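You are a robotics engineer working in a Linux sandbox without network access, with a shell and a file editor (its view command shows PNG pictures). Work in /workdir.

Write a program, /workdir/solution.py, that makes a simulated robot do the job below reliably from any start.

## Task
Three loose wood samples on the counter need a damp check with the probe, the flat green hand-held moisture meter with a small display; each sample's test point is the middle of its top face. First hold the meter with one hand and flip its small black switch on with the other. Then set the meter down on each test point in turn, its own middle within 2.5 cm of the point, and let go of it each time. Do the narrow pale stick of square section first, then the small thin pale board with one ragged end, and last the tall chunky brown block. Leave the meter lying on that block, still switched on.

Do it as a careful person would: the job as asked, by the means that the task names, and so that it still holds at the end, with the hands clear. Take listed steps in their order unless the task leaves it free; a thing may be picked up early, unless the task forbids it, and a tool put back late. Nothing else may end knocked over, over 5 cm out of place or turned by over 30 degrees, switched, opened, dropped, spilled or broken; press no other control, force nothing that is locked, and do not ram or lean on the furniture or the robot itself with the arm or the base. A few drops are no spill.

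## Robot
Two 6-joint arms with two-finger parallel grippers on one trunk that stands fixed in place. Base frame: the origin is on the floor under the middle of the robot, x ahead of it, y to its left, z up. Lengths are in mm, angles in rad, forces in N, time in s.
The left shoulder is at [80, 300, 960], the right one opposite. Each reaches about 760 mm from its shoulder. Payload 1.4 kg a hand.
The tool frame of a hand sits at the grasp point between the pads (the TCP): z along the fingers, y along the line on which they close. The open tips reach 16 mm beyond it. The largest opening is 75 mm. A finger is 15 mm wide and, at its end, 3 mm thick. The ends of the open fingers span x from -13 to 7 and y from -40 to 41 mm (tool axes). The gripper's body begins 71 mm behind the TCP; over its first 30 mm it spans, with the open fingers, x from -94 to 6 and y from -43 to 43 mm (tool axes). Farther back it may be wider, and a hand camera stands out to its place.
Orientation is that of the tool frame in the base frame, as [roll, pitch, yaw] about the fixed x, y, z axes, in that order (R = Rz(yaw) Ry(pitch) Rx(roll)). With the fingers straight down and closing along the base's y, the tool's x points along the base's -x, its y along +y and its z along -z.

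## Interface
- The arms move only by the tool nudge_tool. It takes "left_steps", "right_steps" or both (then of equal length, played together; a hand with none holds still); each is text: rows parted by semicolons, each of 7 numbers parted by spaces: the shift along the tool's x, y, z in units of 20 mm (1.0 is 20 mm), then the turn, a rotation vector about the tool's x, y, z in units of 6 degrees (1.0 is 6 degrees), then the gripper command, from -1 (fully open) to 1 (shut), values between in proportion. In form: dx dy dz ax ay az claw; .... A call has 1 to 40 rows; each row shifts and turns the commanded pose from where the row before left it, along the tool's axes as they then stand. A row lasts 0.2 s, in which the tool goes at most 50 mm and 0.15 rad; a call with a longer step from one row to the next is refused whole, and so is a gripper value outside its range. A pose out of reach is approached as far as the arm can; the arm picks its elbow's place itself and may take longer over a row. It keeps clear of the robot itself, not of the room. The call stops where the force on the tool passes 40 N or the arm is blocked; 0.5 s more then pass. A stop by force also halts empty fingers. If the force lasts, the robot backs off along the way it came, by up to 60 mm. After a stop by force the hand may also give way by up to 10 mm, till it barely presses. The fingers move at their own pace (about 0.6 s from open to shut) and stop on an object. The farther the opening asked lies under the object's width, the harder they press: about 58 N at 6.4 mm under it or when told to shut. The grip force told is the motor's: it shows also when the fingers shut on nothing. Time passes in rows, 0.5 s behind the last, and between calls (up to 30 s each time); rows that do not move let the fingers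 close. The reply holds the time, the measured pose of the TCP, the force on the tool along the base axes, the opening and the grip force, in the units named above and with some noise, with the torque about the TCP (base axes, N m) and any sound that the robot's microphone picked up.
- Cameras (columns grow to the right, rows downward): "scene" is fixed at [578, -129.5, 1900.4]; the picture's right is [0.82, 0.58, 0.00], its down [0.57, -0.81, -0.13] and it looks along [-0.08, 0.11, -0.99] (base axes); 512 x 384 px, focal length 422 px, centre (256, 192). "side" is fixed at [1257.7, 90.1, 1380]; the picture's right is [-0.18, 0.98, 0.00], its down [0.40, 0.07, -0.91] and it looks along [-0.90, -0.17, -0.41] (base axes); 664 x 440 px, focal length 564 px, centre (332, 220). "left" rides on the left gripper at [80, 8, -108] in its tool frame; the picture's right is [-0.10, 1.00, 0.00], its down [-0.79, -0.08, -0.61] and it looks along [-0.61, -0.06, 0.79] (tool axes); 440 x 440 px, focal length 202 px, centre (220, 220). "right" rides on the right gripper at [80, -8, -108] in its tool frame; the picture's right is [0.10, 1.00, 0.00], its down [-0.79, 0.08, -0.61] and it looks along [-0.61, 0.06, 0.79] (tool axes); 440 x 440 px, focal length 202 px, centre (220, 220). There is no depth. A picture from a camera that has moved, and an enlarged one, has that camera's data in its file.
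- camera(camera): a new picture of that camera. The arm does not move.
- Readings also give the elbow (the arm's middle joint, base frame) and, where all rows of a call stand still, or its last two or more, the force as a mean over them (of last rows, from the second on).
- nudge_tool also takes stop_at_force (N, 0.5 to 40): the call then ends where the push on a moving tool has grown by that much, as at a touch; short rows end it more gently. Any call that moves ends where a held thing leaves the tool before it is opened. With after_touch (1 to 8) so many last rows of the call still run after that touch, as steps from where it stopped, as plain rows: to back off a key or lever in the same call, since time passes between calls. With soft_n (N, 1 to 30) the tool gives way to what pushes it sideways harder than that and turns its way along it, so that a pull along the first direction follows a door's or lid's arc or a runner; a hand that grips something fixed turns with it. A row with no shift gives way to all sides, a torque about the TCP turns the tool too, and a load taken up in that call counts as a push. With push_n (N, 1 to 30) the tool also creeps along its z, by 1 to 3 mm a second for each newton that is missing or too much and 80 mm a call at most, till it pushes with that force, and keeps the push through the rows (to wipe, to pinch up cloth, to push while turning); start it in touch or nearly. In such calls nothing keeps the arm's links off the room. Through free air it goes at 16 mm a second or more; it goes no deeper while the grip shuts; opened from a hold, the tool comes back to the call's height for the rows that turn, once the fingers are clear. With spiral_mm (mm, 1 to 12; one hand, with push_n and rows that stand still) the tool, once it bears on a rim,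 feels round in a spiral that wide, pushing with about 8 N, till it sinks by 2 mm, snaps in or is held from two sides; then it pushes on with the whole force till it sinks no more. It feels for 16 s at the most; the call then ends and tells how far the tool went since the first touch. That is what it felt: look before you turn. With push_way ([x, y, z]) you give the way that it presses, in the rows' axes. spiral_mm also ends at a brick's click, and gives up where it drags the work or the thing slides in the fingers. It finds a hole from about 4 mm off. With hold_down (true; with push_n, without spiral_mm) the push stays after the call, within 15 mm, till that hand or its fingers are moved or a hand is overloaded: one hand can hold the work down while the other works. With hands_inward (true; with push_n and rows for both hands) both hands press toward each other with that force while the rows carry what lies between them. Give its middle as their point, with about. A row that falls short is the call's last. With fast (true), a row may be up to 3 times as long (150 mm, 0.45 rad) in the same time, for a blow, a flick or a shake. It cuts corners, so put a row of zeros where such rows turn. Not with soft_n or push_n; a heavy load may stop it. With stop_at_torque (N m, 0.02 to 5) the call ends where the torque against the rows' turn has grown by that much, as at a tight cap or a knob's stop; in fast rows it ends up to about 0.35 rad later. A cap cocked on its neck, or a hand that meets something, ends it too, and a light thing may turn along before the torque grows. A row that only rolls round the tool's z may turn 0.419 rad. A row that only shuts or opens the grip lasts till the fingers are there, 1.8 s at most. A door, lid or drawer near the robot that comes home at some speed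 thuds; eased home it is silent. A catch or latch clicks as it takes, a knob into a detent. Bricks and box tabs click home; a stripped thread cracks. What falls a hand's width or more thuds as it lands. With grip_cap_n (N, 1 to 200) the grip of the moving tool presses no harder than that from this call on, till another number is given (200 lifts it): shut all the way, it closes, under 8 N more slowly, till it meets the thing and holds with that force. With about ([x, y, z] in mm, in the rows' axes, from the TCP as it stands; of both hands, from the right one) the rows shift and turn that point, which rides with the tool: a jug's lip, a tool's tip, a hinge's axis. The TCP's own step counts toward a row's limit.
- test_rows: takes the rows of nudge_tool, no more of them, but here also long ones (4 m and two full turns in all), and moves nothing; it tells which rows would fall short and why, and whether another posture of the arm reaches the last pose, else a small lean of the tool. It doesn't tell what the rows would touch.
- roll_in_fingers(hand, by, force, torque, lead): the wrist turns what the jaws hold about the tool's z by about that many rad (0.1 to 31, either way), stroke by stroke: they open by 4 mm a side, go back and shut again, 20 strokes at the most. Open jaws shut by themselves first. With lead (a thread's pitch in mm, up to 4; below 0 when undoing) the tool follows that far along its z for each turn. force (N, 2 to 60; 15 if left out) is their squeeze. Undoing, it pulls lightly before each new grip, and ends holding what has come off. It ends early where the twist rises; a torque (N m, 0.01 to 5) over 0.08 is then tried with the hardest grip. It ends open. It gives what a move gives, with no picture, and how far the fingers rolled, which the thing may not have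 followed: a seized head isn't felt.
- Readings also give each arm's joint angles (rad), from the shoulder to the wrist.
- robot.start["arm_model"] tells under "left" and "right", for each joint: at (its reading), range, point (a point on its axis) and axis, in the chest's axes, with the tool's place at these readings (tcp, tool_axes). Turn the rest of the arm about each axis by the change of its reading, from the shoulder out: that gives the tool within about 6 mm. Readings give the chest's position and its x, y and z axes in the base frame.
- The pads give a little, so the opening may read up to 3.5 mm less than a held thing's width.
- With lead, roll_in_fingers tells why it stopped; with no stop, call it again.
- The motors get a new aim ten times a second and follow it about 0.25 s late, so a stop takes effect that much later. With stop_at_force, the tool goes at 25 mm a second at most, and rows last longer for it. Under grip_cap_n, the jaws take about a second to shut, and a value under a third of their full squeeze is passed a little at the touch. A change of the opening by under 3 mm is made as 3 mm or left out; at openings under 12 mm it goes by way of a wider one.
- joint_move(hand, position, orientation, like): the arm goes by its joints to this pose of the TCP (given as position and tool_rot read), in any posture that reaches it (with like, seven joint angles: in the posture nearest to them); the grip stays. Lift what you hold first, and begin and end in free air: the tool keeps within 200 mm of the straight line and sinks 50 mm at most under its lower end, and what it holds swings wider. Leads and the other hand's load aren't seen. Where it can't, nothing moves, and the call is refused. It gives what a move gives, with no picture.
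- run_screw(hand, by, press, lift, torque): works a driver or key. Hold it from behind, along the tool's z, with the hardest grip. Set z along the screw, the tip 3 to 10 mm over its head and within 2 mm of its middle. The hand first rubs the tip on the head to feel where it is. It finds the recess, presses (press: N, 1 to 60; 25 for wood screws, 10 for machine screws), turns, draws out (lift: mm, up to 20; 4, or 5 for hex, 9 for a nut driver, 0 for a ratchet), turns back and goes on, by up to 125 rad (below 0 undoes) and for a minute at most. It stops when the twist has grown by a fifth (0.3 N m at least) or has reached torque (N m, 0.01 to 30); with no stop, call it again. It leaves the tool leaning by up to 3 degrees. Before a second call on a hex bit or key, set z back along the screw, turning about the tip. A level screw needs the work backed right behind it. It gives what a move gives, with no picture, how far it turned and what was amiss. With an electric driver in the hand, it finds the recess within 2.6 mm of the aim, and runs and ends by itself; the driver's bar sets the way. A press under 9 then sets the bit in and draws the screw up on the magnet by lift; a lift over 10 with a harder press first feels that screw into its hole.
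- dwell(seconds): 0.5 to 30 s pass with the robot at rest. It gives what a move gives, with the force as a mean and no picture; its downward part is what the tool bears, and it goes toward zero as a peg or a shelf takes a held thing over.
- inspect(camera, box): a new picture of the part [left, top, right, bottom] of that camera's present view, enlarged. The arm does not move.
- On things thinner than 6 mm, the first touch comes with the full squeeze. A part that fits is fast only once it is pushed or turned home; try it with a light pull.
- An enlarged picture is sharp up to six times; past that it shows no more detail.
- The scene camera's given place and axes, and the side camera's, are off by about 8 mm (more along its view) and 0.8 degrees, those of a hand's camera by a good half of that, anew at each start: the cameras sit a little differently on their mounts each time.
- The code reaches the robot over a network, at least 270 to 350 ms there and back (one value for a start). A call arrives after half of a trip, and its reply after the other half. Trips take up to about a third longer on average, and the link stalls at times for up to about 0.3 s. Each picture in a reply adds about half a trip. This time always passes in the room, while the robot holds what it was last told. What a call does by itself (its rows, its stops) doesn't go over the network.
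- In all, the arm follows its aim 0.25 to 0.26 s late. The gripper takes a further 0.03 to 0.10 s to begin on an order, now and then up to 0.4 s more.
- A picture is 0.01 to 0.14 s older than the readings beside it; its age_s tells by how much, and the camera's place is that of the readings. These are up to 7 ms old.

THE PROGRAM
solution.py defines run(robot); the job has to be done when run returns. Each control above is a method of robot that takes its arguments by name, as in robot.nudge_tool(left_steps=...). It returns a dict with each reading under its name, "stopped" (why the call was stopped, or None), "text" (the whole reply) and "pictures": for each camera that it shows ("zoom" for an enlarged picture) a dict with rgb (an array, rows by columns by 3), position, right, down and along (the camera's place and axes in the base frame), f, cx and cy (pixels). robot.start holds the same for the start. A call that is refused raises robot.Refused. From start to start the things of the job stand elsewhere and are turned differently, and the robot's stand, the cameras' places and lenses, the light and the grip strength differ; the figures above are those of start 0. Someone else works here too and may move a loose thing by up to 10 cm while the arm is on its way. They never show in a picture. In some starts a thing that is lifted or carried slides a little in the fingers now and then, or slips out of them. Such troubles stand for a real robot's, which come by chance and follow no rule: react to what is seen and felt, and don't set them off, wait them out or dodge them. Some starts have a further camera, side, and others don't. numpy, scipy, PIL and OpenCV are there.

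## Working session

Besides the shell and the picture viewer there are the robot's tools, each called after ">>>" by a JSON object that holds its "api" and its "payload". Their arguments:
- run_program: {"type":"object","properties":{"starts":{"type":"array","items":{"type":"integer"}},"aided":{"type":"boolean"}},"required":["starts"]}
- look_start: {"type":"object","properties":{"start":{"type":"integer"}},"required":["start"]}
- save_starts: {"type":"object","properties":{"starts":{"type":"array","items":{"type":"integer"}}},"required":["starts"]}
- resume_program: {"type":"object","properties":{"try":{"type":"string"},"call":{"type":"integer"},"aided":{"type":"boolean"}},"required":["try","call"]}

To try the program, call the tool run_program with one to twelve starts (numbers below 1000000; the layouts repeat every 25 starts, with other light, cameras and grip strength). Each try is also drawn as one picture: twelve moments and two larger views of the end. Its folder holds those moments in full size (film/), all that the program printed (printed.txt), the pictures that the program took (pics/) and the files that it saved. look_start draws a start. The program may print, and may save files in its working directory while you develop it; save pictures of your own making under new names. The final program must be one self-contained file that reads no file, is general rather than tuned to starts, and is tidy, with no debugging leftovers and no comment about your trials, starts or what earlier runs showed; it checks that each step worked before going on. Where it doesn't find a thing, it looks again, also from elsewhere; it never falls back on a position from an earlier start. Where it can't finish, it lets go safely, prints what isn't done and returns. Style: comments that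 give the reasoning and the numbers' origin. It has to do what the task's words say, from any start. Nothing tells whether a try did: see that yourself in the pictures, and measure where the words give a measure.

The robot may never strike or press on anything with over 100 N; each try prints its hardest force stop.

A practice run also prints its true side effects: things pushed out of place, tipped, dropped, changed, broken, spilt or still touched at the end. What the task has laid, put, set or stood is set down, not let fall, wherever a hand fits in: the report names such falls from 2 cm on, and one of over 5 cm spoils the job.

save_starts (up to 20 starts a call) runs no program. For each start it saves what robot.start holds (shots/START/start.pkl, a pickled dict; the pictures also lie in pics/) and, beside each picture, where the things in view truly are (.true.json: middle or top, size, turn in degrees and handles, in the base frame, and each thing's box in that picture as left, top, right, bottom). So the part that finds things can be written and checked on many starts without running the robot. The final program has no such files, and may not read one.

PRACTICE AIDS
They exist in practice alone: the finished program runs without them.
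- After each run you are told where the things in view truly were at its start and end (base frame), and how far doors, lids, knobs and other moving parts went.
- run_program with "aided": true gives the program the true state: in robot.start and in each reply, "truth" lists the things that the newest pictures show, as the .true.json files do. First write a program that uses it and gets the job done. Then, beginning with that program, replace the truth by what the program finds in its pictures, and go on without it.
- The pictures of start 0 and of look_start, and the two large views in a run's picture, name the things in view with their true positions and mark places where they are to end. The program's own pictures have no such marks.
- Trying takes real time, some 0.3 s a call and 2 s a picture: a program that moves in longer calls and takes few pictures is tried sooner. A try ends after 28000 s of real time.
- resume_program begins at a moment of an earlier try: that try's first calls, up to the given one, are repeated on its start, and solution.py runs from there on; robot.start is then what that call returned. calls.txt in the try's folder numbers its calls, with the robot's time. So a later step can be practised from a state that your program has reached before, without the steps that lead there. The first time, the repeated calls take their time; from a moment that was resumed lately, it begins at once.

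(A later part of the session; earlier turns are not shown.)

>>> {"api": "run_program", "payload": {"starts": [18,19,47,26,38,25,29,36,41,32], "aided": true}}

```text
start 18: the program ran to its end; ended at 458 s after 325 calls; force stops 0; side effects: none; picture: runs/019_start18/film.png
truly, at the start (base frame, mm): moisture meter middle [482.0, 162.0, 912.0], turned -90.0 degrees; meter switch middle [437.0, 162.0, 929.0], turned to -0.0 degrees (shut 0.0, open 50.0); pale offcut middle [579.0, 302.0, 919.0], turned 132.0 degrees; rough trim block middle [459.0, 14.0, 909.0], turned 102.0 degrees; oak block middle [597.0, -262.0, 940.0], turned -167.0 degrees; left bar drawer middle [623.0, 280.0, 760.0], slid to 0.0 (shut 0.0, open 360.0); middle bar drawer middle [623.0, -224.0, 760.0], slid to 0.0 (shut 0.0, open 360.0); pen switch middle [680.0, 173.0, 924.0], turned to -0.0 degrees (shut 0.0, open 50.0); voltage pen middle [681.0, 118.0, 910.0], turned -90.0 degrees; staple gun middle [707.0, -173.0, 912.0], turned -90.0 degrees
truly, at the end (base frame, mm): moisture meter middle [600.0, -265.0, 992.0], turned -90.0 degrees; meter switch middle [561.0, -265.0, 1009.0], turned to 50.0 degrees (shut 0.0, open 50.0); pale offcut middle [579.0, 302.0, 919.0], turned 132.0 degrees; rough trim block middle [459.0, 14.0, 909.0], turned 102.0 degrees; oak block middle [597.0, -262.0, 940.0], turned -167.0 degrees
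truly, parts that move: meter switch turns from 0 (shut) to 50 (open) degrees: -0 at the start, -0 to 50 on the way, 50 at the end; left bar drawer slides from 0 (shut) to 360 (open) mm: 0 at the start, 0 to 0 on the way, 0 at the end; middle bar drawer slides from 0 (shut) to 360 (open) mm: 0 at the start, 0 to 0 on the way, 0 at the end; pen switch turns from 0 (shut) to 50 (open) degrees: -0 at the start, -0 to -0 on the way, -0 at the end; battery flap turns from 0 (shut) to 110 (open) degrees: -0 at the start, -0 to -0 on the way, -0 at the end; detector test button slides from 0 (shut) to 3 (open) mm: -0 at the start, -0 to -0 on the way, -0 at the end; pack release button turns from 0 (shut) to 18 (open) degrees: -0 at the start, -0 to -0 on the way, -0 at the end; staple lever turns from 0 (shut) to 18 (open) degrees: -0 at the start, -0 to -0 on the way, -0 at the end
Setback: the meter is not where it was
Setback: the free hand's camera does not find the meter
Done: the meter is on, has lain on the stick and the board, and lies on the block.
stick stick at [-9.  0.  0.] tilt 0 sw 50.0; board board at [-10.   3.   0.] tilt 0 sw 50.0; block block at [-3.  3.  0.] tilt 0 sw 50.0

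start 19: the program ran to its end; ended at 370 s after 285 calls; force stops 0; side effects: none; picture: runs/019_start19/film.png
truly, at the start (base frame, mm): moisture meter middle [529.0, 27.0, 912.0], turned -90.0 degrees; meter switch middle [484.0, 27.0, 929.0], turned to -0.0 degrees (shut 0.0, open 50.0); pale offcut middle [539.0, 186.0, 919.0], turned -78.0 degrees; rough trim block middle [471.0, -82.0, 909.0], turned -116.0 degrees; oak block middle [585.0, -198.0, 940.0], turned 106.0 degrees; left bar drawer middle [623.0, 280.0, 760.0], slid to 0.0 (shut 0.0, open 360.0); middle bar drawer middle [623.0, -224.0, 760.0], slid to 0.0 (shut 0.0, open 360.0); pen switch middle [680.0, 173.0, 924.0], turned to -0.0 degrees (shut 0.0, open 50.0); voltage pen middle [681.0, 118.0, 910.0], turned -90.0 degrees; staple gun middle [707.0, -173.0, 912.0], turned -90.0 degrees
truly, at the end (base frame, mm): moisture meter middle [585.0, -198.0, 992.0], turned -90.0 degrees; meter switch middle [546.0, -198.0, 1009.0], turned to 50.0 degrees (shut 0.0, open 50.0); pale offcut middle [540.0, 191.0, 919.0], turned -78.0 degrees; rough trim block middle [471.0, -82.0, 909.0], turned -116.0 degrees; oak block middle [585.0, -198.0, 940.0], turned 106.0 degrees
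truly, parts that move: meter switch turns from 0 (shut) to 50 (open) degrees: -0 at the start, -0 to 50 on the way, 50 at the end; left bar drawer slides from 0 (shut) to 360 (open) mm: 0 at the start, 0 to 0 on the way, 0 at the end; middle bar drawer slides from 0 (shut) to 360 (open) mm: 0 at the start, 0 to 0 on the way, 0 at the end; pen switch turns from 0 (shut) to 50 (open) degrees: -0 at the start, -0 to -0 on the way, -0 at the end; battery flap turns from 0 (shut) to 110 (open) degrees: -0 at the start, -0 to -0 on the way, -0 at the end; detector test button slides from 0 (shut) to 3 (open) mm: -0 at the start, -0 to -0 on the way, -0 at the end; staple lever turns from 0 (shut) to 18 (open) degrees: -0 at the start, -0 to -0 on the way, -0 at the end; pack release button turns from 0 (shut) to 18 (open) degrees: -0 at the start, -0 to -0 on the way, -0 at the end
Setback: the meter is not where it was
Done: the meter is on, has lain on the stick and the board, and lies on the block.
stick stick at [-3.  1.  0.] tilt 0 sw 50.0; board board at [ 4. -4.  0.] tilt 0 sw 50.0; block block at [0. 0. 0.] tilt 0 sw 50.0

start 47: the program ran to its end; ended at 474 s after 372 calls; force stops 0; side effects: none; picture: runs/019_start47/film.png
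truly, at the start (base frame, mm): moisture meter middle [583.0, 84.0, 912.0], turned -90.0 degrees; meter switch middle [538.0, 84.0, 929.0], turned to -0.0 degrees (shut 0.0, open 50.0); pale offcut middle [603.0, 168.0, 919.0], turned 157.0 degrees; rough trim block middle [668.0, -117.0, 909.0], turned -3.0 degrees; oak block middle [666.0, -254.0, 940.0], turned -172.0 degrees; left bar drawer middle [723.0, 280.0, 760.0], slid to 0.0 (shut 0.0, open 360.0); middle bar drawer middle [723.0, -224.0, 760.0], slid to 0.0 (shut 0.0, open 360.0); pen switch middle [780.0, 173.0, 924.0], turned to -0.0 degrees (shut 0.0, open 50.0); voltage pen middle [781.0, 118.0, 910.0], turned -90.0 degrees; staple gun middle [807.0, -173.0, 912.0], turned -90.0 degrees
truly, at the end (base frame, mm): moisture meter middle [669.0, -254.0, 992.0], turned -85.0 degrees; meter switch middle [631.0, -257.0, 1009.0], turned to 50.0 degrees (shut 0.0, open 50.0); pale offcut middle [603.0, 168.0, 919.0], turned 157.0 degrees; rough trim block middle [668.0, -117.0, 909.0], turned -3.0 degrees; oak block middle [666.0, -255.0, 940.0], turned -172.0 degrees
truly, parts that move: meter switch turns from 0 (shut) to 50 (open) degrees: -0 at the start, -0 to 50 on the way, 50 at the end; left bar drawer slides from 0 (shut) to 360 (open) mm: 0 at the start, 0 to 0 on the way, 0 at the end; middle bar drawer slides from 0 (shut) to 360 (open) mm: 0 at the start, 0 to 0 on the way, 0 at the end; pen switch turns from 0 (shut) to 50 (open) degrees: -0 at the start, -0 to -0 on the way, -0 at the end; battery flap turns from 0 (shut) to 110 (open) degrees: -0 at the start, -0 to -0 on the way, -0 at the end; detector test button slides from 0 (shut) to 3 (open) mm: -0 at the start, -0 to -0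 on the way, -0 at the end; pack release button turns from 0 (shut) to 18 (open) degrees: -0 at the start, -0 to -0 on the way, -0 at the end; staple lever turns from 0 (shut) to 18 (open) degrees: -0 at the start, -0 to -0 on the way, -0 at the end
Done: the meter is on, has lain on the stick and the board, and lies on the block.
stick stick at [-5.  1.  0.] tilt 0 sw 50.0; board board at [-4. -1.  0.] tilt 0 sw 50.0; block block at [-3. -1.  0.] tilt 0 sw 50.0

start 26: the program ran to its end; ended at 377 s after 292 calls; force stops 0; side effects: none; picture: runs/019_start26/film.png
truly, at the start (base frame, mm): moisture meter middle [549.0, 146.0, 912.0], turned -90.0 degrees; meter switch middle [504.0, 146.0, 929.0], turned to -0.0 degrees (shut 0.0, open 50.0); pale offcut middle [737.0, 292.0, 919.0], turned 123.0 degrees; rough trim block middle [596.0, -76.0, 909.0], turned -71.0 degrees; oak block middle [626.0, -314.0, 940.0], turned 81.0 degrees; left bar drawer middle [723.0, 280.0, 760.0], slid to 0.0 (shut 0.0, open 360.0); middle bar drawer middle [723.0, -224.0, 760.0], slid to 0.0 (shut 0.0, open 360.0); pen switch middle [780.0, 173.0, 924.0], turned to -0.0 degrees (shut 0.0, open 50.0); voltage pen middle [781.0, 118.0, 910.0], turned -90.0 degrees; staple gun middle [807.0, -173.0, 912.0], turned -90.0 degrees
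truly, at the end (base frame, mm): moisture meter middle [630.0, -316.0, 992.0], turned -89.0 degrees; meter switch middle [592.0, -317.0, 1009.0], turned to 50.0 degrees (shut 0.0, open 50.0); pale offcut middle [737.0, 292.0, 919.0], turned 123.0 degrees; rough trim block middle [596.0, -76.0, 909.0], turned -71.0 degrees; oak block middle [626.0, -314.0, 940.0], turned 81.0 degrees
truly, parts that move: meter switch turns from 0 (shut) to 50 (open) degrees: -0 at the start, -0 to 50 on the way, 50 at the end; left bar drawer slides from 0 (shut) to 360 (open) mm: 0 at the start, 0 to 0 on the way, 0 at the end; middle bar drawer slides from 0 (shut) to 360 (open) mm: 0 at the start, 0 to 0 on the way, 0 at the end; pen switch turns from 0 (shut) to 50 (open) degrees: -0 at the start, -0 to -0 on the way, -0 at the end; battery flap turns from 0 (shut) to 110 (open) degrees: -0 at the start, -0 to -0 on the way, -0 at the end; detector test button slides from 0 (shut) to 3 (open) mm: -0 at the start, -0 to -0 on the way, -0 at the end; pack release button turns from 0 (shut) to 18 (open) degrees: -0 at the start, -0 to -0 on the way, -0 at the end; staple lever turns from 0 (shut) to 18 (open) degrees: -0 at the start, -0 to -0 on the way, -0 at the end
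Setback: the arm was stopped: stopped in row 4 (left hand): the held thing left the tool; the commanded pose is now the measured one
Setback: the arm was stopped: stopped in row 5 (left hand): the held thing left the tool; the commanded pose is now the measured one
Done: the meter is on, has lain on the stick and the board, and lies on the block.
stick stick at [-8. -3.  0.] tilt 0 sw 50.0; board board at [-8. -4.  0.] tilt 0 sw 50.0; block block at [-4.  2.  0.] tilt 0 sw 50.0

start 38: the program ran to its end; ended at 482 s after 354 calls; force stops 0; side effects: none; picture: runs/019_start38/film.png
truly, at the start (base frame, mm): moisture meter middle [626.0, 69.0, 912.0], turned -90.0 degrees; meter switch middle [581.0, 69.0, 929.0], turned to -0.0 degrees (shut 0.0, open 50.0); pale offcut middle [715.0, 151.0, 919.0], turned 4.0 degrees; rough trim block middle [604.0, -58.0, 909.0], turned 84.0 degrees; oak block middle [587.0, -202.0, 940.0], turned 136.0 degrees; middle bar drawer middle [773.0, -274.0, 760.0], slid to 0.0 (shut 0.0, open 360.0); left bar drawer middle [773.0, 230.0, 760.0], slid to 0.0 (shut 0.0, open 360.0)
truly, at the end (base frame, mm): moisture meter middle [591.0, -202.0, 992.0], turned -104.0 degrees; meter switch middle [553.0, -193.0, 1009.0], turned to 50.0 degrees (shut 0.0, open 50.0); pale offcut middle [715.0, 151.0, 919.0], turned 4.0 degrees; rough trim block middle [604.0, -58.0, 909.0], turned 84.0 degrees; oak block middle [587.0, -202.0, 940.0], turned 136.0 degrees
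truly, parts that move: meter switch turns from 0 (shut) to 50 (open) degrees: -0 at the start, -0 to 50 on the way, 50 at the end; middle bar drawer slides from 0 (shut) to 360 (open) mm: 0 at the start, 0 to 0 on the way, 0 at the end; left bar drawer slides from 0 (shut) to 360 (open) mm: 0 at the start, 0 to 0 on the way, 0 at the end; pen switch turns from 0 (shut) to 50 (open) degrees: -0 at the start, -0 to -0 on the way, -0 at the end; battery flap turns from 0 (shut) to 110 (open) degrees: -0 at the start, -0 to -0 on the way, -0 at the end; detector test button slides from 0 (shut) to 3 (open) mm: -0 at the start, -0 to -0 on the way, -0 at the end; pack release button turns from 0 (shut) to 18 (open) degrees: -0 at the start, -0 to -0 on the way, -0 at the end; pack release button turns from 0 (shut) to 18 (open) degrees: -0 at the start, -0 to -0 on the way, -0 at the end
Done: the meter is on, has lain on the stick and the board, and lies on the block.
stick stick at [-10.   2.   0.] tilt 0 sw 50.0; board board at [-7.  3.  0.] tilt 0 sw 50.0; block block at [-4. -1.  0.] tilt 0 sw 50.0

start 25: the program ran to its end; ended at 573 s after 446 calls; force stops 0; side effects: none; picture: runs/019_start25/film.png
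truly, at the start (base frame, mm): moisture meter middle [593.0, 59.0, 912.0], turned -90.0 degrees; meter switch middle [548.0, 59.0, 929.0], turned to -0.0 degrees (shut 0.0, open 50.0); pale offcut middle [672.0, 178.0, 919.0], turned -179.0 degrees; rough trim block middle [600.0, -45.0, 909.0], turned -87.0 degrees; oak block middle [628.0, -276.0, 940.0], turned 92.0 degrees; left bar drawer middle [723.0, 280.0, 760.0], slid to 0.0 (shut 0.0, open 360.0); middle bar drawer middle [723.0, -224.0, 760.0], slid to 0.0 (shut 0.0, open 360.0); pen switch middle [780.0, 173.0, 924.0], turned to -0.0 degrees (shut 0.0, open 50.0); voltage pen middle [781.0, 118.0, 910.0], turned -90.0 degrees; staple gun middle [807.0, -173.0, 912.0], turned -90.0 degrees
truly, at the end (base frame, mm): moisture meter middle [635.0, -281.0, 992.0], turned -95.0 degrees; meter switch middle [597.0, -277.0, 1009.0], turned to 50.0 degrees (shut 0.0, open 50.0); pale offcut middle [672.0, 177.0, 919.0], turned -179.0 degrees; rough trim block middle [600.0, -45.0, 909.0], turned -87.0 degrees; oak block middle [628.0, -276.0, 940.0], turned 92.0 degrees
truly, parts that move: meter switch turns from 0 (shut) to 50 (open) degrees: -0 at the start, -0 to 50 on the way, 50 at the end; left bar drawer slides from 0 (shut) to 360 (open) mm: 0 at the start, 0 to 0 on the way, 0 at the end; middle bar drawer slides from 0 (shut) to 360 (open) mm: 0 at the start, 0 to 0 on the way, 0 at the end; pen switch turns from 0 (shut) to 50 (open) degrees: -0 at the start, -0 to -0 on the way, -0 at the end; battery flap turns from 0 (shut) to 110 (open) degrees: -0 at the start, -0 to -0 on the way, -0 at the end; detector test button slides from 0 (shut) to 3 (open) mm: -0 at the start, -0 to -0 on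 the way, -0 at the end; staple lever turns from 0 (shut) to 18 (open) degrees: -0 at the start, -0 to -0 on the way, -0 at the end; pack release button turns from 0 (shut) to 18 (open) degrees: -0 at the start, -0 to -0 on the way, -0 at the end
Setback: the meter is not where it was
Setback: the arm was stopped: stopped in row 4 (left hand): the held thing left the tool; the commanded pose is now the measured one
Setback: the fingers did not get down beside the meter
Done: the meter is on, has lain on the stick and the board, and lies on the block.
stick stick at [-6. -4.  0.] tilt 0 sw 50.0; stick stick at [-6. -4.  0.] tilt 0 sw 50.0; board board at [-9.  4.  0.] tilt 0 sw 50.0; block block at [-7.  4.  0.] tilt 0 sw 50.0

start 29: the program ran to its end; ended at 377 s after 268 calls; force stops 0; side effects: none; picture: runs/019_start29/film.png
truly, at the start (base frame, mm): moisture meter middle [606.0, 17.0, 912.0], turned -90.0 degrees; meter switch middle [561.0, 17.0, 929.0], turned to -0.0 degrees (shut 0.0, open 50.0); pale offcut middle [543.0, 199.0, 919.0], turned 113.0 degrees; rough trim block middle [527.0, -140.0, 909.0], turned 81.0 degrees; oak block middle [591.0, -258.0, 940.0], turned 177.0 degrees; middle bar drawer middle [723.0, -324.0, 760.0], slid to 0.0 (shut 0.0, open 360.0); left bar drawer middle [723.0, 181.0, 760.0], slid to 0.0 (shut 0.0, open 360.0); staple gun middle [807.0, -273.0, 912.0], turned -90.0 degrees; nine volt battery middle [790.0, -107.0, 908.0], turned -90.0 degrees; pen switch middle [780.0, 73.0, 924.0], turned to -0.0 degrees (shut 0.0, open 50.0)
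truly, at the end (base frame, mm): moisture meter middle [593.0, -264.0, 992.0], turned -108.0 degrees; meter switch middle [557.0, -252.0, 1009.0], turned to 50.0 degrees (shut 0.0, open 50.0); pale offcut middle [543.0, 199.0, 919.0], turned 113.0 degrees; rough trim block middle [527.0, -140.0, 909.0], turned 81.0 degrees; oak block middle [591.0, -258.0, 940.0], turned 177.0 degrees
truly, parts that move: meter switch turns from 0 (shut) to 50 (open) degrees: -0 at the start, -0 to 50 on the way, 50 at the end; middle bar drawer slides from 0 (shut) to 360 (open) mm: 0 at the start, 0 to 0 on the way, 0 at the end; left bar drawer slides from 0 (shut) to 360 (open) mm: 0 at the start, 0 to 0 on the way, 0 at the end; pen switch turns from 0 (shut) to 50 (open) degrees: -0 at the start, -0 to -0 on the way, -0 at the end; battery flap turns from 0 (shut) to 110 (open) degrees: -0 at the start, -0 to -0 on the way, -0 at the end; pack release button turns from 0 (shut) to 18 (open) degrees: -0 at the start, -0 to -0 on the way, -0 at the end; staple lever turns from 0 (shut) to 18 (open) degrees: -0 at the start, -0 to -0 on the way, -0 at the end; detector test button slides from 0 (shut) to 3 (open) mm: -0 at the start, -0 to -0 on the way, -0 at the end
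Done: the meter is on, has lain on the stick and the board, and lies on the block.
stick stick at [-7. -4.  0.] tilt 0 sw 50.0; board board at [-9.  1.  0.] tilt 0 sw 50.0; block block at [-4.  5.  0.] tilt 0 sw 50.0

start 36: the program ran to its end; ended at 334 s after 259 calls; force stops 0; side effects: none; picture: runs/019_start36/film.png
truly, at the start (base frame, mm): moisture meter middle [574.0, -12.0, 912.0], turned -90.0 degrees; meter switch middle [529.0, -12.0, 929.0], turned to -0.0 degrees (shut 0.0, open 50.0); pale offcut middle [517.0, 160.0, 919.0], turned -112.0 degrees; rough trim block middle [480.0, -178.0, 909.0], turned -84.0 degrees; oak block middle [586.0, -339.0, 940.0], turned 44.0 degrees; middle bar drawer middle [673.0, -274.0, 760.0], slid to 0.0 (shut 0.0, open 360.0); left bar drawer middle [673.0, 230.0, 760.0], slid to 0.0 (shut 0.0, open 360.0); staple gun middle [757.0, -223.0, 912.0], turned -90.0 degrees; pen switch middle [730.0, 123.0, 924.0], turned to -0.0 degrees (shut 0.0, open 50.0); voltage pen middle [731.0, 68.0, 910.0], turned -90.0 degrees; nine volt battery middle [740.0, -57.0, 908.0], turned -90.0 degrees; staple lever middle [821.0, -228.0, 912.0], turned to -0.0 degrees (shut 0.0, open 18.0); pack release button middle [829.0, 265.0, 911.0], turned to -0.0 degrees (shut 0.0, open 18.0)
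truly, at the end (base frame, mm): moisture meter middle [585.0, -342.0, 992.0], turned -113.0 degrees; meter switch middle [550.0, -326.0, 1009.0], turned to 50.0 degrees (shut 0.0, open 50.0); pale offcut middle [518.0, 160.0, 919.0], turned -112.0 degrees; rough trim block middle [480.0, -178.0, 909.0], turned -84.0 degrees; oak block middle [586.0, -339.0, 940.0], turned 44.0 degrees
truly, parts that move: meter switch turns from 0 (shut) to 50 (open) degrees: -0 at the start, -0 to 50 on the way, 50 at the end; middle bar drawer slides from 0 (shut) to 360 (open) mm: 0 at the start, 0 to 0 on the way, 0 at the end; left bar drawer slides from 0 (shut) to 360 (open) mm: 0 at the start, 0 to 0 on the way, 0 at the end; pen switch turns from 0 (shut) to 50 (open) degrees: -0 at the start, -0 to -0 on the way, -0 at the end; staple lever turns from 0 (shut) to 18 (open) degrees: -0 at the start, -0 to -0 on the way, -0 at the end; pack release button turns from 0 (shut) to 18 (open) degrees: -0 at the start, -0 to -0 on the way, -0 at the end; battery flap turns from 0 (shut) to 110 (open) degrees: -0 at the start, -0 to -0 on the way, -0 at the end; detector test button slides from 0 (shut) to 3 (open) mm: -0 at the start, -0 to -0 on the way, -0 at the end
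Done: the meter is on, has lain on the stick and the board, and lies on the block.
stick stick at [1. 3. 0.] tilt 0 sw 50.0; board board at [-6.  0.  0.] tilt 0 sw 50.0; block block at [-0.  3.  0.] tilt 0 sw 50.0

start 41: the program ran to its end; ended at 373 s after 265 calls; force stops 0; side effects: none; picture: runs/019_start41/film.png
truly, at the start (base frame, mm): moisture meter middle [625.0, 163.0, 912.0], turned -90.0 degrees; meter switch middle [580.0, 163.0, 929.0], turned to -0.0 degrees (shut 0.0, open 50.0); pale offcut middle [517.0, 338.0, 919.0], turned 66.0 degrees; rough trim block middle [634.0, 8.0, 909.0], turned -94.0 degrees; oak block middle [492.0, -79.0, 940.0], turned 144.0 degrees; left bar drawer middle [673.0, 331.0, 760.0], slid to 0.0 (shut 0.0, open 360.0); middle bar drawer middle [673.0, -174.0, 760.0], slid to 0.0 (shut 0.0, open 360.0); pen switch middle [730.0, 223.0, 924.0], turned to -0.0 degrees (shut 0.0, open 50.0); voltage pen middle [731.0, 168.0, 910.0], turned -90.0 degrees; staple gun middle [757.0, -123.0, 912.0], turned -90.0 degrees; battery flap middle [795.0, 150.0, 935.0], turned to -0.0 degrees (shut 0.0, open 110.0); nine volt battery middle [740.0, 43.0, 908.0], turned -90.0 degrees
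truly, at the end (base frame, mm): moisture meter middle [497.0, -83.0, 992.0], turned -115.0 degrees; meter switch middle [462.0, -67.0, 1009.0], turned to 50.0 degrees (shut 0.0, open 50.0); pale offcut middle [517.0, 338.0, 919.0], turned 66.0 degrees; rough trim block middle [634.0, 8.0, 909.0], turned -94.0 degrees; oak block middle [492.0, -79.0, 940.0], turned 144.0 degrees
truly, parts that move: meter switch turns from 0 (shut) to 50 (open) degrees: -0 at the start, -0 to 50 on the way, 50 at the end; left bar drawer slides from 0 (shut) to 360 (open) mm: 0 at the start, 0 to 0 on the way, 0 at the end; middle bar drawer slides from 0 (shut) to 360 (open) mm: 0 at the start, 0 to 0 on the way, 0 at the end; pen switch turns from 0 (shut) to 50 (open) degrees: -0 at the start, -0 to -0 on the way, -0 at the end; battery flap turns from 0 (shut) to 110 (open) degrees: -0 at the start, -0 to -0 on the way, -0 at the end; pack release button turns from 0 (shut) to 18 (open) degrees: -0 at the start, -0 to -0 on the way, -0 at the end; staple lever turns from 0 (shut) to 18 (open) degrees: -0 at the start, -0 to -0 on the way, -0 at the end; detector test button slides from 0 (shut) to 3 (open) mm: -0 at the start, -0 to -0 on the way, -0 at the end
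Setback: the meter is not where it was
Done: the meter is on, has lain on the stick and the board, and lies on the block.
stick stick at [-1. -1.  0.] tilt 0 sw 50.0; board board at [-8. -0.  0.] tilt 0 sw 50.0; block block at [-6.  2.  0.] tilt 0 sw 50.0

start 32: the program ran to its end; ended at 312 s after 246 calls; force stops 0; side effects: none; picture: runs/019_start32/film.png
truly, at the start (base frame, mm): moisture meter middle [479.0, 176.0, 912.0], turned -90.0 degrees; meter switch middle [434.0, 176.0, 929.0], turned to -0.0 degrees (shut 0.0, open 50.0); pale offcut middle [516.0, 332.0, 919.0], turned -84.0 degrees; rough trim block middle [518.0, 46.0, 909.0], turned 56.0 degrees; oak block middle [538.0, -289.0, 940.0], turned 66.0 degrees; middle bar drawer middle [573.0, -224.0, 760.0], slid to 0.0 (shut 0.0, open 360.0); left bar drawer middle [573.0, 280.0, 760.0], slid to 0.0 (shut 0.0, open 360.0); pen switch middle [630.0, 173.0, 924.0], turned to -0.0 degrees (shut 0.0, open 50.0); voltage pen middle [631.0, 118.0, 910.0], turned -90.0 degrees; staple gun middle [657.0, -173.0, 912.0], turned -90.0 degrees; nine volt battery middle [640.0, -7.0, 908.0], turned -90.0 degrees; battery flap middle [695.0, 100.0, 935.0], turned to -0.0 degrees (shut 0.0, open 110.0); staple lever middle [721.0, -178.0, 912.0], turned to -0.0 degrees (shut 0.0, open 18.0); pack release button middle [729.0, 315.0, 911.0], turned to -0.0 degrees (shut 0.0, open 18.0)
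truly, at the end (base frame, mm): moisture meter middle [544.0, -288.0, 992.0], turned -83.0 degrees; meter switch middle [505.0, -293.0, 1009.0], turned to 50.0 degrees (shut 0.0, open 50.0); pale offcut middle [516.0, 332.0, 919.0], turned -84.0 degrees; rough trim block middle [518.0, 46.0, 909.0], turned 56.0 degrees; oak block middle [538.0, -289.0, 940.0], turned 66.0 degrees; pen switch middle [630.0, 173.0, 924.0], turned to -0.0 degrees (shut 0.0, open 50.0)
truly, parts that move: meter switch turns from 0 (shut) to 50 (open) degrees: -0 at the start, -0 to 50 on the way, 50 at the end; middle bar drawer slides from 0 (shut) to 360 (open) mm: 0 at the start, 0 to 0 on the way, 0 at the end; left bar drawer slides from 0 (shut) to 360 (open) mm: 0 at the start, 0 to 0 on the way, 0 at the end; pen switch turns from 0 (shut) to 50 (open) degrees: -0 at the start, -0 to -0 on the way, -0 at the end; battery flap turns from 0 (shut) to 110 (open) degrees: -0 at the start, -0 to -0 on the way, -0 at the end; staple lever turns from 0 (shut) to 18 (open) degrees: -0 at the start, -0 to -0 on the way, -0 at the end; pack release button turns from 0 (shut) to 18 (open) degrees: -0 at the start, -0 to -0 on the way, -0 at the end; detector test button slides from 0 (shut) to 3 (open) mm: -0 at the start, -0 to -0 on the way, -0 at the end
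Setback: the arm was stopped: stopped in row 7 (left hand): the held thing left the tool; the commanded pose is now the measured one
Done: the meter is on, has lain on the stick and the board, and lies on the block.
stick stick at [1. 1. 0.] tilt 0 sw 50.0; board board at [ 2. -2.  0.] tilt 0 sw 50.0; block block at [-6. -0.  0.] tilt 0 sw 50.0
```

```bash
cd /workdir/dev; ls; cat build.sh; wc -l p*.py; cat p1_geometry.py
```

```text
base.py
build.sh
col.py
core.py
cs.py
dbg.py
e1.py
e2.py
e3.py
e_flip.py
e_k.py
err.pkl
firsts.pkl
fr.py
holds.pkl
holds2.pkl
kin.py
lib.py
m0.png
m0.txt
m1.txt
m18.png
m9.png
mk_probe.py
mock.py
mont.py
motion.py
mv.py
o_g.txt
o_gl.txt
o_glr.txt
o_glrp.txt
o_gr.txt
o_grp.txt
old
p1_geometry.py
p2_vision.py
p3_hand.py
p4_plan.py
p5_job.py
reach.py
rect.py
rep.sh
summ.py
t.png
t1.py
t2.png
t_blk.py
t_blk2.py
t_blk3.py
t_box.py
t_dim.py
t_err.py
t_faint.py
t_find.py
t_first.py
t_first2.py
t_first3.py
t_flipgeo.py
t_flipgeo2.py
t_flipgeo3.py
t_fr.py
t_green.py
t_hand.py
t_hold.py
t_hold2.py
t_hold3.py
t_hover.py
t_hover2.py
t_k.py
t_lever.py
t_loc.py
t_m.py
t_place.py
t_plan.py
t_reg.py
t_scene.py
t_scene2.py
t_tips.py
t_tips2.py
tile.py
tips.py
v.py
v2.py
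wrap.py
#!/bin/bash
cd /workdir/dev
if [ "$1" = final ]; then cat p[1-5]_*.py > ../solution.py; else (cat p[1-5]_*.py dbg.py; echo "VERBOSE=${1:-0}"; cat wrap.py) > ../solution.py; fi
python3 -m py_compile ../solution.py
   96 p1_geometry.py
  314 p2_vision.py
  193 p3_hand.py
  307 p4_plan.py
  427 p5_job.py
 1337 total
import cv2
import numpy as np
from scipy.linalg import eigvalsh
from scipy.ndimage import maximum_filter, uniform_filter1d
from scipy.optimize import linprog
from scipy.spatial.transform import Rotation

DEG = np.pi / 180
HANDS = ("left", "right")
COUNTER_Z = 900.0


def pose(place=(0, 0, 0), turn=(0, 0, 0)):
    T = np.eye(4)
    T[:3, :3] = Rotation.from_rotvec(np.array(turn, float)).as_matrix()
    T[:3, 3] = place
    return T


def flat(x, y, z, yaw):
    return pose((x, y, z), (0, 0, yaw))


def apply(T, points):
    return np.asarray(points, float) @ np.swapaxes(T[..., :3, :3], -1, -2) + T[..., None, :3, 3]


def block_points(xs, ys, zs):
    return np.array([(x, y, z) for x in xs for y in ys for z in zs], float)


def shifted(T, by):
    return pose(by) @ T


def rotvec(T):
    return Rotation.from_matrix(T[:3, :3]).as_rotvec()


def angle(T):
    return np.linalg.norm(rotvec(T))


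def yaw_of(T):
    return np.arctan2(T[1, 0], T[0, 0])


inv = np.linalg.inv


def tilted(tilt):
    return pose(turn=(0, np.pi - tilt, 0))


# ---------------------------------------------------------------- kinematics
BASE = {"left": np.array([60.0, 300.0, 960.0]), "right": np.array([60.0, -300.0, 960.0])}
SHOULDER, UPPER, FORE, FORE_BEND, WRIST = 20.0, 264.0, 252.2, 0.2404, 74.1
WRIST_IN_TOOL = np.array([-44.0, 0.0, -166.2])
JOINT_MIN = np.array([-2.5, -1.536, 0.035, -1.536, -1.536, -2.06])
JOINT_MAX = np.array([2.5, 2.059, 3.054, 1.536, 1.536, 2.06])


def joints_for(hand, T):
    R = T[..., :3, :3]
    w = T[..., :3, 3] + R @ WRIST_IN_TOOL - BASE[hand]
    swing = np.arctan2(w[..., 1], w[..., 0])
    out = np.stack([np.cos(swing), np.sin(swing), 0 * swing], -1)
    side = np.stack([-np.sin(swing), np.cos(swing), 0 * swing], -1)
    z = R[..., 2]
    pitch = np.arctan2((z * out).sum(-1), z[..., 2]) % (2 * np.pi)
    pitch = np.where(pitch > 1.6 * np.pi, pitch - 2 * np.pi, pitch)
    wave = np.arcsin(np.clip((z * side).sum(-1), -1, 1))
    under = np.cos(pitch)[..., None] * out - np.sin(pitch)[..., None] * np.array([0, 0, 1.0])
    roll = np.arctan2(-(R[..., 1] * under).sum(-1), (R[..., 0] * under).sum(-1))
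    r = np.hypot(w[..., 0], w[..., 1]) - SHOULDER - WRIST * np.sin(pitch)
    h = w[..., 2] - WRIST * np.cos(pitch)
    span = np.hypot(r, h)
    bend = np.arccos(np.clip((span ** 2 - UPPER ** 2 - FORE ** 2) / (2 * UPPER * FORE), -1, 1))
    lean = np.arctan2(r, h) - np.arctan2(FORE * np.sin(bend), UPPER + FORE * np.cos(bend))
    elbow = bend + FORE_BEND
    return np.stack([swing, lean, elbow, pitch - lean - elbow, wave, roll], -1), span


def tool_at(hand, q):
    swing, lean, elbow, nod, wave, roll = q
    T = (pose(BASE[hand], (0, 0, swing)) @ pose((SHOULDER, 0, 0), (0, lean, 0))
         @ pose((0, 0, UPPER), (0, elbow, 0))
         @ pose((-FORE * np.sin(FORE_BEND), 0, FORE * np.cos(FORE_BEND)), (0, nod, 0))
         @ pose((0, 0, WRIST), (-wave, 0, 0)) @ pose(turn=(0, 0, roll)))
    return T @ pose(-WRIST_IN_TOOL)


def slack(hand, T):
    q, span = joints_for(hand, T)
    room = np.minimum(q - JOINT_MIN, JOINT_MAX - q).min(-1)
    return np.minimum(UPPER + FORE - span, 100 * room)
```

```bash
cd /workdir/dev; cat p2_vision.py
```

```text
# ---------------------------------------------------------------- shapes
def meter_ring(inset, z):
    rear = [(-61 + (11 - inset) * np.cos(a), 10.3 + (11 - inset) * np.sin(a), z) for a in np.linspace(np.pi, 1.65, 6)]
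    front = [(49 + (9 - inset) * np.cos(a), 17 + (9 - inset) * np.sin(a), z) for a in np.linspace(np.pi / 2, 0, 6)]
    half = np.array(rear + [(-6, 26 - inset, z)] + front)
    return np.vstack([half, half[::-1] * (1, -1, 1)])


SHELL = np.vstack([meter_ring(*ring) for ring in ((0, 13.5), (0, 19), (0.7, 21.5), (2.5, 23.3), (5, 24))])
LOWER_SHELL = meter_ring(0, 4.5)
DISPLAY = np.array([(5.5, -19, 24.5), (31.7, -19, 24.5), (31.7, 19, 24.5), (5.5, 19, 24.5)])
LEVER_PIVOT, LEVER_SHAPE = (-42, 0, 23), block_points((-3, 3), (-4, 4), (1, 14))
FINGER_OUTLINE = np.array([(-32.3, 38, -20), (-19.3, 38, 1), (-10.2, 38, 11.3), (-6, 38, 16), (5.7, 38, 16),
                           (4.7, 41.5, 15.5), (5.5, 43.5, 0), (6, 46.2, -20)])
SIZE = {"stick": (140.0, 38.0, 38.0), "board": (120.0, 60.0, 19.0), "block": (100.0, 51.0, 80.0)}


def box_corners(size, grow=0.0):
    """Corners of a box whose frame is the middle of its top face."""
    x, y = size[0] / 2 + grow, size[1] / 2 + grow
    return np.array([(a * x, b * y, z) for z in (0, -size[2]) for a, b in ((1, 1), (-1, 1), (-1, -1), (1, -1))])


# ---------------------------------------------------------------- pictures
def sample(image, pixels, outside=None):
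    uv = np.asarray(pixels, np.float32)
    border = dict(borderMode=cv2.BORDER_REPLICATE) if outside is None else dict(borderValue=(outside,) * 4)
    values = cv2.remap(image, uv.reshape(-1, uv.shape[-2], 2), None, cv2.INTER_LINEAR, **border)
    return values.reshape(uv.shape[:-1] + image.shape[2:])


FAINT = 0.14


class View:
    def __init__(self, picture, T=None):
        self.rgb = picture["rgb"]
        self.f, self.centre = picture["f"], np.array([picture["cx"], picture["cy"]]) - 0.5
        self.T = T
        if T is None:
            self.T = pose(picture["position"])
            self.T[:3, :3] = Rotation.from_matrix(np.array([picture[k] for k in ("right", "down", "along")]).T).as_matrix()
        soft = cv2.GaussianBlur(self.rgb.astype(np.float32), (0, 0), 1.0)
        r, g, b = cv2.split(soft)
        self.tone = np.log(soft + 20)
        self.green = (g - np.maximum(r, b)) / (g + 30)
        self.hidden = np.zeros(g.shape, np.uint8)

    def local(self, points):
        return (np.asarray(points, float) - self.T[:3, 3]) @ self.T[:3, :3]

    def project(self, points):
        c = self.local(points)
        return self.centre + self.f * c[..., :2] / np.maximum(c[..., 2:], 5.0)

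    def on_plane(self, pixels, z):
        d = (np.asarray(pixels, float) - self.centre) / self.f
        rays = np.concatenate([d, np.ones_like(d[..., :1])], -1) @ self.T[:3, :3].T
        return self.T[:3, 3] + rays * (z - self.T[2, 3]) / rays[..., 2:]

    def per_mm(self, T):
        return self.f / max(self.local(T[:3, 3])[2], 50)

    def hide(self, points, margin=0):
        ring = cv2.convexHull(np.round(self.project(points)).astype(np.int32))
        cv2.fillConvexPoly(self.hidden, ring, 255)
        cv2.polylines(self.hidden, [ring], True, 255, 1 + int(2 * margin * self.per_mm(pose(np.mean(points, 0)))))

    def free(self, pixels):
        return sample(self.hidden, pixels, 255) == 0

    def green_step(self, outer, inner):
        low, high = (np.clip(sample(self.green, px), -0.03, 0.10) for px in (outer, inner))
        return (high - np.maximum(low, -high / 3)) / 0.10

    def bright_step(self, outer, inner):
        return (sample(self.tone, inner) - sample(self.tone, outer)).mean(-1) / 0.7

    def dark_step(self, outer, inner):
        return (sample(self.tone, outer) - sample(self.tone, inner))[..., 0] / 0.7

    def faint_step(self, outer, inner):
        step = uniform_filter1d(sample(self.tone, outer) - sample(self.tone, inner), 3, axis=0)
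        size = np.linalg.norm(step, axis=-1)
        return size / (size + FAINT)


def along(view, T, line, closed=False):
    """Points every 5 px along a line of the model, with their normals in the picture."""
    line = np.vstack([line, line[:1]]) if closed else line
    steps = np.diff(view.project(apply(T, line)), axis=0)
    length = np.linalg.norm(steps, axis=1) + 1e-6
    marks = np.r_[0, np.cumsum(np.minimum(length, 2000))]
    s = np.arange(2.5, marks[-1], 5)
    k = np.searchsorted(marks, s, "right") - 1
    share = (s - marks[k]) / np.diff(marks)[k]
    return line[k] + share[:, None] * np.diff(line, axis=0)[k], steps[k, ::-1] * (1, -1) / length[k, None]


def outline(view, T, vertices):
    order = cv2.convexHull(view.project(apply(T, vertices)).astype(np.float32), returnPoints=False)[:, 0]
    return along(view, T, vertices[order], closed=True)


def meter_edges(view, T):
    yield (*outline(view, T, SHELL), view.green_step)
    eye = apply(inv(T), [view.T[:3, 3]])[0] - DISPLAY.mean(0)
    if eye[2] > np.hypot(0.27 * eye[0], 0.12 * eye[1]):
        yield (*outline(view, T, DISPLAY), view.bright_step)


def side_edges(finger):
    """The meter seen from the side, behind a finger of the hand that holds it (its points in the meter's frame)."""
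    def edges(view, T):
        hull = cv2.convexHull(view.project(apply(T, finger)).astype(np.float32))
        whole, outward = outline(view, T, np.vstack([SHELL, LOWER_SHELL]))
        low = whole[:, 2] < 7
        for points, normals, contrast in (*meter_edges(view, T), (whole[low], outward[low], view.green_step)):
            free = np.array([cv2.pointPolygonTest(hull, tuple(px), True) < -3 for px in view.project(apply(T, points))], bool)
            yield points[free], normals[free], contrast
    return edges


def finger_edges(view, T):
    yield (*along(view, T, FINGER_OUTLINE), view.dark_step)
    yield (*along(view, T, FINGER_OUTLINE[::-1] * (1, -1, 1)), view.dark_step)


def box_edges(size):
    size = np.array(size) - 1
    corners = box_corners(size)

    def edges(view, T):
        eye = apply(inv(T), [view.T[:3, 3]])[0]
        faces = [eye[1] > size[1] / 2, eye[0] < -size[0] / 2, eye[1] < -size[1] / 2, eye[0] > size[0] / 2]
        for i in range(4):
            j = (i + 1) % 4
            for a, b, seen in ((i, j, True), (i + 4, j + 4, faces[i]), (i, i + 4, faces[i] or faces[i - 1])):
                if seen:
                    yield (*along(view, T, corners[[a, b]]), view.faint_step)
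    return edges


def search(view, T, edges, span, count):
    """The `count` best poses that shifting the model across the picture by up to `span` mm gives."""
    per_mm = view.per_mm(T)
    stride = max(1.5 * per_mm, 1.5)
    n = int(span * per_mm / stride)
    shifts = stride * np.mgrid[-n:n + 1, -n:n + 1].reshape(2, -1).T
    score = np.zeros(len(shifts))
    for points, normals, contrast in edges(view, T):
        if len(points):
            px, off = view.project(apply(T, points))[:, None] + shifts, stride * normals[:, None]
            score += np.where(view.free(px), np.clip(contrast(px + off, px - off), 0, 1), 0.25).sum(0)
    peaks = np.flatnonzero(score == maximum_filter(score.reshape(2 * n + 1, -1), 5).ravel())
    return [shifted(T, view.T[:3, :2] @ shifts[k] / per_mm) for k in peaks[np.argsort(-score[peaks])[:count]]]


def find_steps(view, T, edges, reach):
    found = []
    offsets = np.arange(-np.ceil(reach) - 2, np.ceil(reach) + 2.5)
    for points, normals, contrast in edges(view, T):
        px = view.project(apply(T, points))
        keep = view.free(px + 2 * normals) & view.free(px - 2 * normals) if len(px) else []
        if not np.any(keep):
            continue
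        points, normals, px = points[keep], normals[keep], px[keep]
        across = px[:, None] + offsets[:, None] * normals[:, None]
        step = contrast(across + 1.25 * normals[:, None], across - 1.25 * normals[:, None])
        k = 2 + (step * np.exp(-0.5 * (offsets / reach) ** 2))[:, 2:-2].argmax(1)
        near = np.maximum(np.take_along_axis(step, k[:, None] + np.arange(-2, 3), 1), 1e-3)
        offset = offsets[k] + near ** 4 @ np.arange(-2, 3) / (near ** 4).sum(1)
        found.append((points, normals, px + offset[:, None] * normals, np.clip(near[:, 2] / 0.5, 0, 1)))
    return [np.concatenate(part) for part in zip(*found)]


def fit(view, T, edges, guess, doubt):
    """Pull the model's edges onto the picture's."""
    per_mm = view.per_mm(T)
    prior = 1 / np.square(doubt)
    for reach in (6, 4, 3, 2, 1.5, 1):
        reach = max(reach * per_mm, 2.5)
        steps = find_steps(view, T, edges, reach)
        if not steps:
            return T
        points, normals, seen, strength = steps
        scale = max(reach / 3, 1.0)
        for _ in range(3):
            c = view.local(apply(T, points))
            miss = ((seen - view.project(apply(T, points))) * normals).sum(1)
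            pull = view.f / c[:, 2:] * np.c_[normals, -(normals * c[:, :2]).sum(1) / c[:, 2]]
            pull = pull @ view.T[:3, :3].T @ T[:3, :3]
            J = np.c_[pull, np.cross(points, pull)]
            weight = strength / (1 + (miss / scale) ** 2) ** 2 / (8 * scale ** 2)
            off = inv(guess) @ T
            d = np.linalg.solve(J.T @ (J * weight[:, None]) + np.diag(prior),
                                J.T @ (weight * miss) - prior * np.r_[off[:3, 3], rotvec(off)])
            T = T @ pose(d[:3], d[3:])
    return T


def agreement(view, T, edges, all_round):
    """Share of the visible edge points whose strongest step nearby is the model's; chance gives about 0.2."""
    within = max(1.5, 0.7 * view.per_mm(T))
    steps = find_steps(view, T, edges, 5 * within)
    if not steps:
        return 0.0
    points, normals, seen, strength = steps
    miss = ((seen - view.project(apply(T, points))) * normals).sum(1)
    hits = strength * (np.abs(miss) < within)
    worst_way = eigvalsh(normals.T @ (normals * hits[:, None]), normals.T @ normals + 3 * np.eye(2))[0]
    return (1 - all_round) * hits.sum() / (len(hits) + 10) + all_round * worst_way


def shown(view, T, edges):
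    """For each edge of the model, the share that is neither hidden nor outside the picture."""
    return np.array([view.free(view.project(apply(T, points))).mean() for points, _, _ in edges(view, T) if len(points)] or [0])


def shows_digits(view, T):
    """Whether thin dark strokes cover a good part of the display."""
    x, y = np.mgrid[7.5:30:0.5, -17:17.1:0.5]
    px = view.project(apply(T, np.dstack([x, y, 0 * x + DISPLAY[0, 2]])))
    strokes = cv2.morphologyEx(sample(view.tone, px).mean(-1), cv2.MORPH_BLACKHAT, np.ones((13, 13)))
    return view.free(px).mean() > 0.9 and (strokes[6:-6, 6:-6] > 0.2).mean() > 0.2


def lever_lean(view, T):
    """How much darker it is where only a lever at "on" would stand than where only one at "off" would."""
    masks = []
    for lean in (-25 * DEG, 25 * DEG):
        corners = view.project(apply(T @ pose(LEVER_PIVOT, (0, lean, 0)), LEVER_SHAPE))
        if not view.free(corners).all():
            return 0.0
        masks.append(cv2.fillConvexPoly(np.zeros_like(view.hidden), cv2.convexHull(np.round(corners).astype(np.int32)), 1) > 0)
    off, on = masks
    places = off & ~on, on & ~off
    return view.tone[places[0]].mean() - view.tone[places[1]].mean() if all(p.any() for p in places) else 0.0


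def locate(view, guess, edges, span, doubt, all_round=0.0):
    def fitted(start):
        T = fit(view, start, edges, guess, doubt)
        return T, agreement(view, T, edges, all_round)

    if not span:
        return fitted(guess)
    ray, best = guess[:3, 3] - view.T[:3, 3], (guess, 0.0)
    for scales, span, count in (((-0.06, 0, 0.06), span, 2), ((-0.07, -0.03, 0.03, 0.07), min(span, 12), 1)):
        starts = [T for k in scales for T in search(view, shifted(best[0], k * ray), edges, span, count)]
        best = max([best] + [fitted(T) for T in starts], key=lambda found: found[1])
    return best


def locate_sample(view, guess, name, span, doubt):
    return locate(view, guess, box_edges(SIZE[name]), span, doubt, all_round=0.6)


# ---------------------------------------------------------------- the counter from above
AREA_MIDDLE, AREA_HALF, CELL = np.array([560.0, 30.0]), np.array([280.0, 520.0]), 2.0


def map_frame(z, yaw, shape):
    return flat(*AREA_MIDDLE, z, yaw) @ pose((-CELL * (shape[0] - 1) / 2, -CELL * (shape[1] - 1) / 2, 0))


def from_above(view, image, z, yaw, shape):
    """The picture as a map of the plane at height z, turned by yaw; also the map's frame (cells to mm)."""
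    frame = map_frame(z, yaw, shape)
    lens = np.array([[view.f, 0, view.centre[0]], [0, view.f, view.centre[1]], [0, 0, 1]])
    warp = lens @ (inv(view.T) @ frame)[:3, [0, 1, 3]] @ np.diag([CELL, CELL, 1])
    return cv2.warpPerspective(image, warp, shape, flags=cv2.INTER_LINEAR | cv2.WARP_INVERSE_MAP), frame


def against_counter(view):
    """How much lighter, redder and yellower than the bare counter nearby each pixel is."""
    tone = from_above(view, view.tone, COUNTER_Z, 0, (140, 400))[0].reshape(-1, 3)
    counter = np.median(tone[tone[:, 0] - tone[:, 2] > 0.15], 0)
    mix = np.float32([(1 / 3, 1, 0), (1 / 3, -1, 1), (1 / 3, 0, -1)])
    off = (view.tone - counter) @ mix
    for limit in (0.25, 0.1):
        bare = np.all(np.abs(off) < (limit, 0.035, 0.08), -1).astype(np.float32)[..., None]
        spread = 70 * view.per_mm(pose((*AREA_MIDDLE, COUNTER_Z)))
        mean = cv2.GaussianBlur(np.dstack([off * bare, bare]), (0, 0), spread)
        off = off - mean[..., :3] / (mean[..., 3:] + 0.02)
    return off


def box_candidates(view, name, count=3):
    light, red, yellow = cv2.split(against_counter(view))
    if name == "block":
        like = np.clip((red - 0.015) / 0.04, 0, 1) * (red < 0.22) * np.clip((light + 0.4) / 0.2, 0, 1)
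    else:
        like = np.clip((light - 0.01) / 0.06, 0, 1) * (np.abs(red) < 0.07) * (np.abs(yellow) < 0.11)
    layers = np.dstack([light, 3 * red, yellow, like]).astype(np.float32)
    long, wide = (int(round(s / CELL)) for s in SIZE[name][:2])
    found = []
    for yaw in np.arange(0, np.pi, 5 * DEG):
        image, frame = from_above(view, layers, COUNTER_Z + SIZE[name][2], yaw, (560, 560))
        score = cv2.blur(image[..., 3], (long - 2, wide - 2)) ** 3
        for axis, window, half in ((0, (long * 4 // 5, 1), wide // 2), (1, (1, wide * 4 // 5), long // 2)):
            line = cv2.blur(image[..., :3], window)
            step = cv2.transform((np.roll(line, 1, axis) - np.roll(line, -1, axis)) ** 2, np.ones((1, 3))) ** 0.5
            step = cv2.dilate(step / (step + 0.04), np.ones((3, 3)))
            score *= np.roll(step, half, axis) * np.roll(step, -half, axis)
        rows, columns = np.nonzero((score == cv2.dilate(score, np.ones((15, 15)))) & (score > 0.005))
        found += [(score[r, c], frame @ pose((CELL * c, CELL * r, 0))) for r, c in zip(rows, columns)]
    best = []
    for score, T in sorted(found, key=lambda f: -f[0]):
        if np.all(np.abs(T[:2, 3] - AREA_MIDDLE) < AREA_HALF) and all(np.linalg.norm((T - B)[:2, 3]) > 25 for _, B in best):
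            best.append((score, T))
    return best[:count]
```

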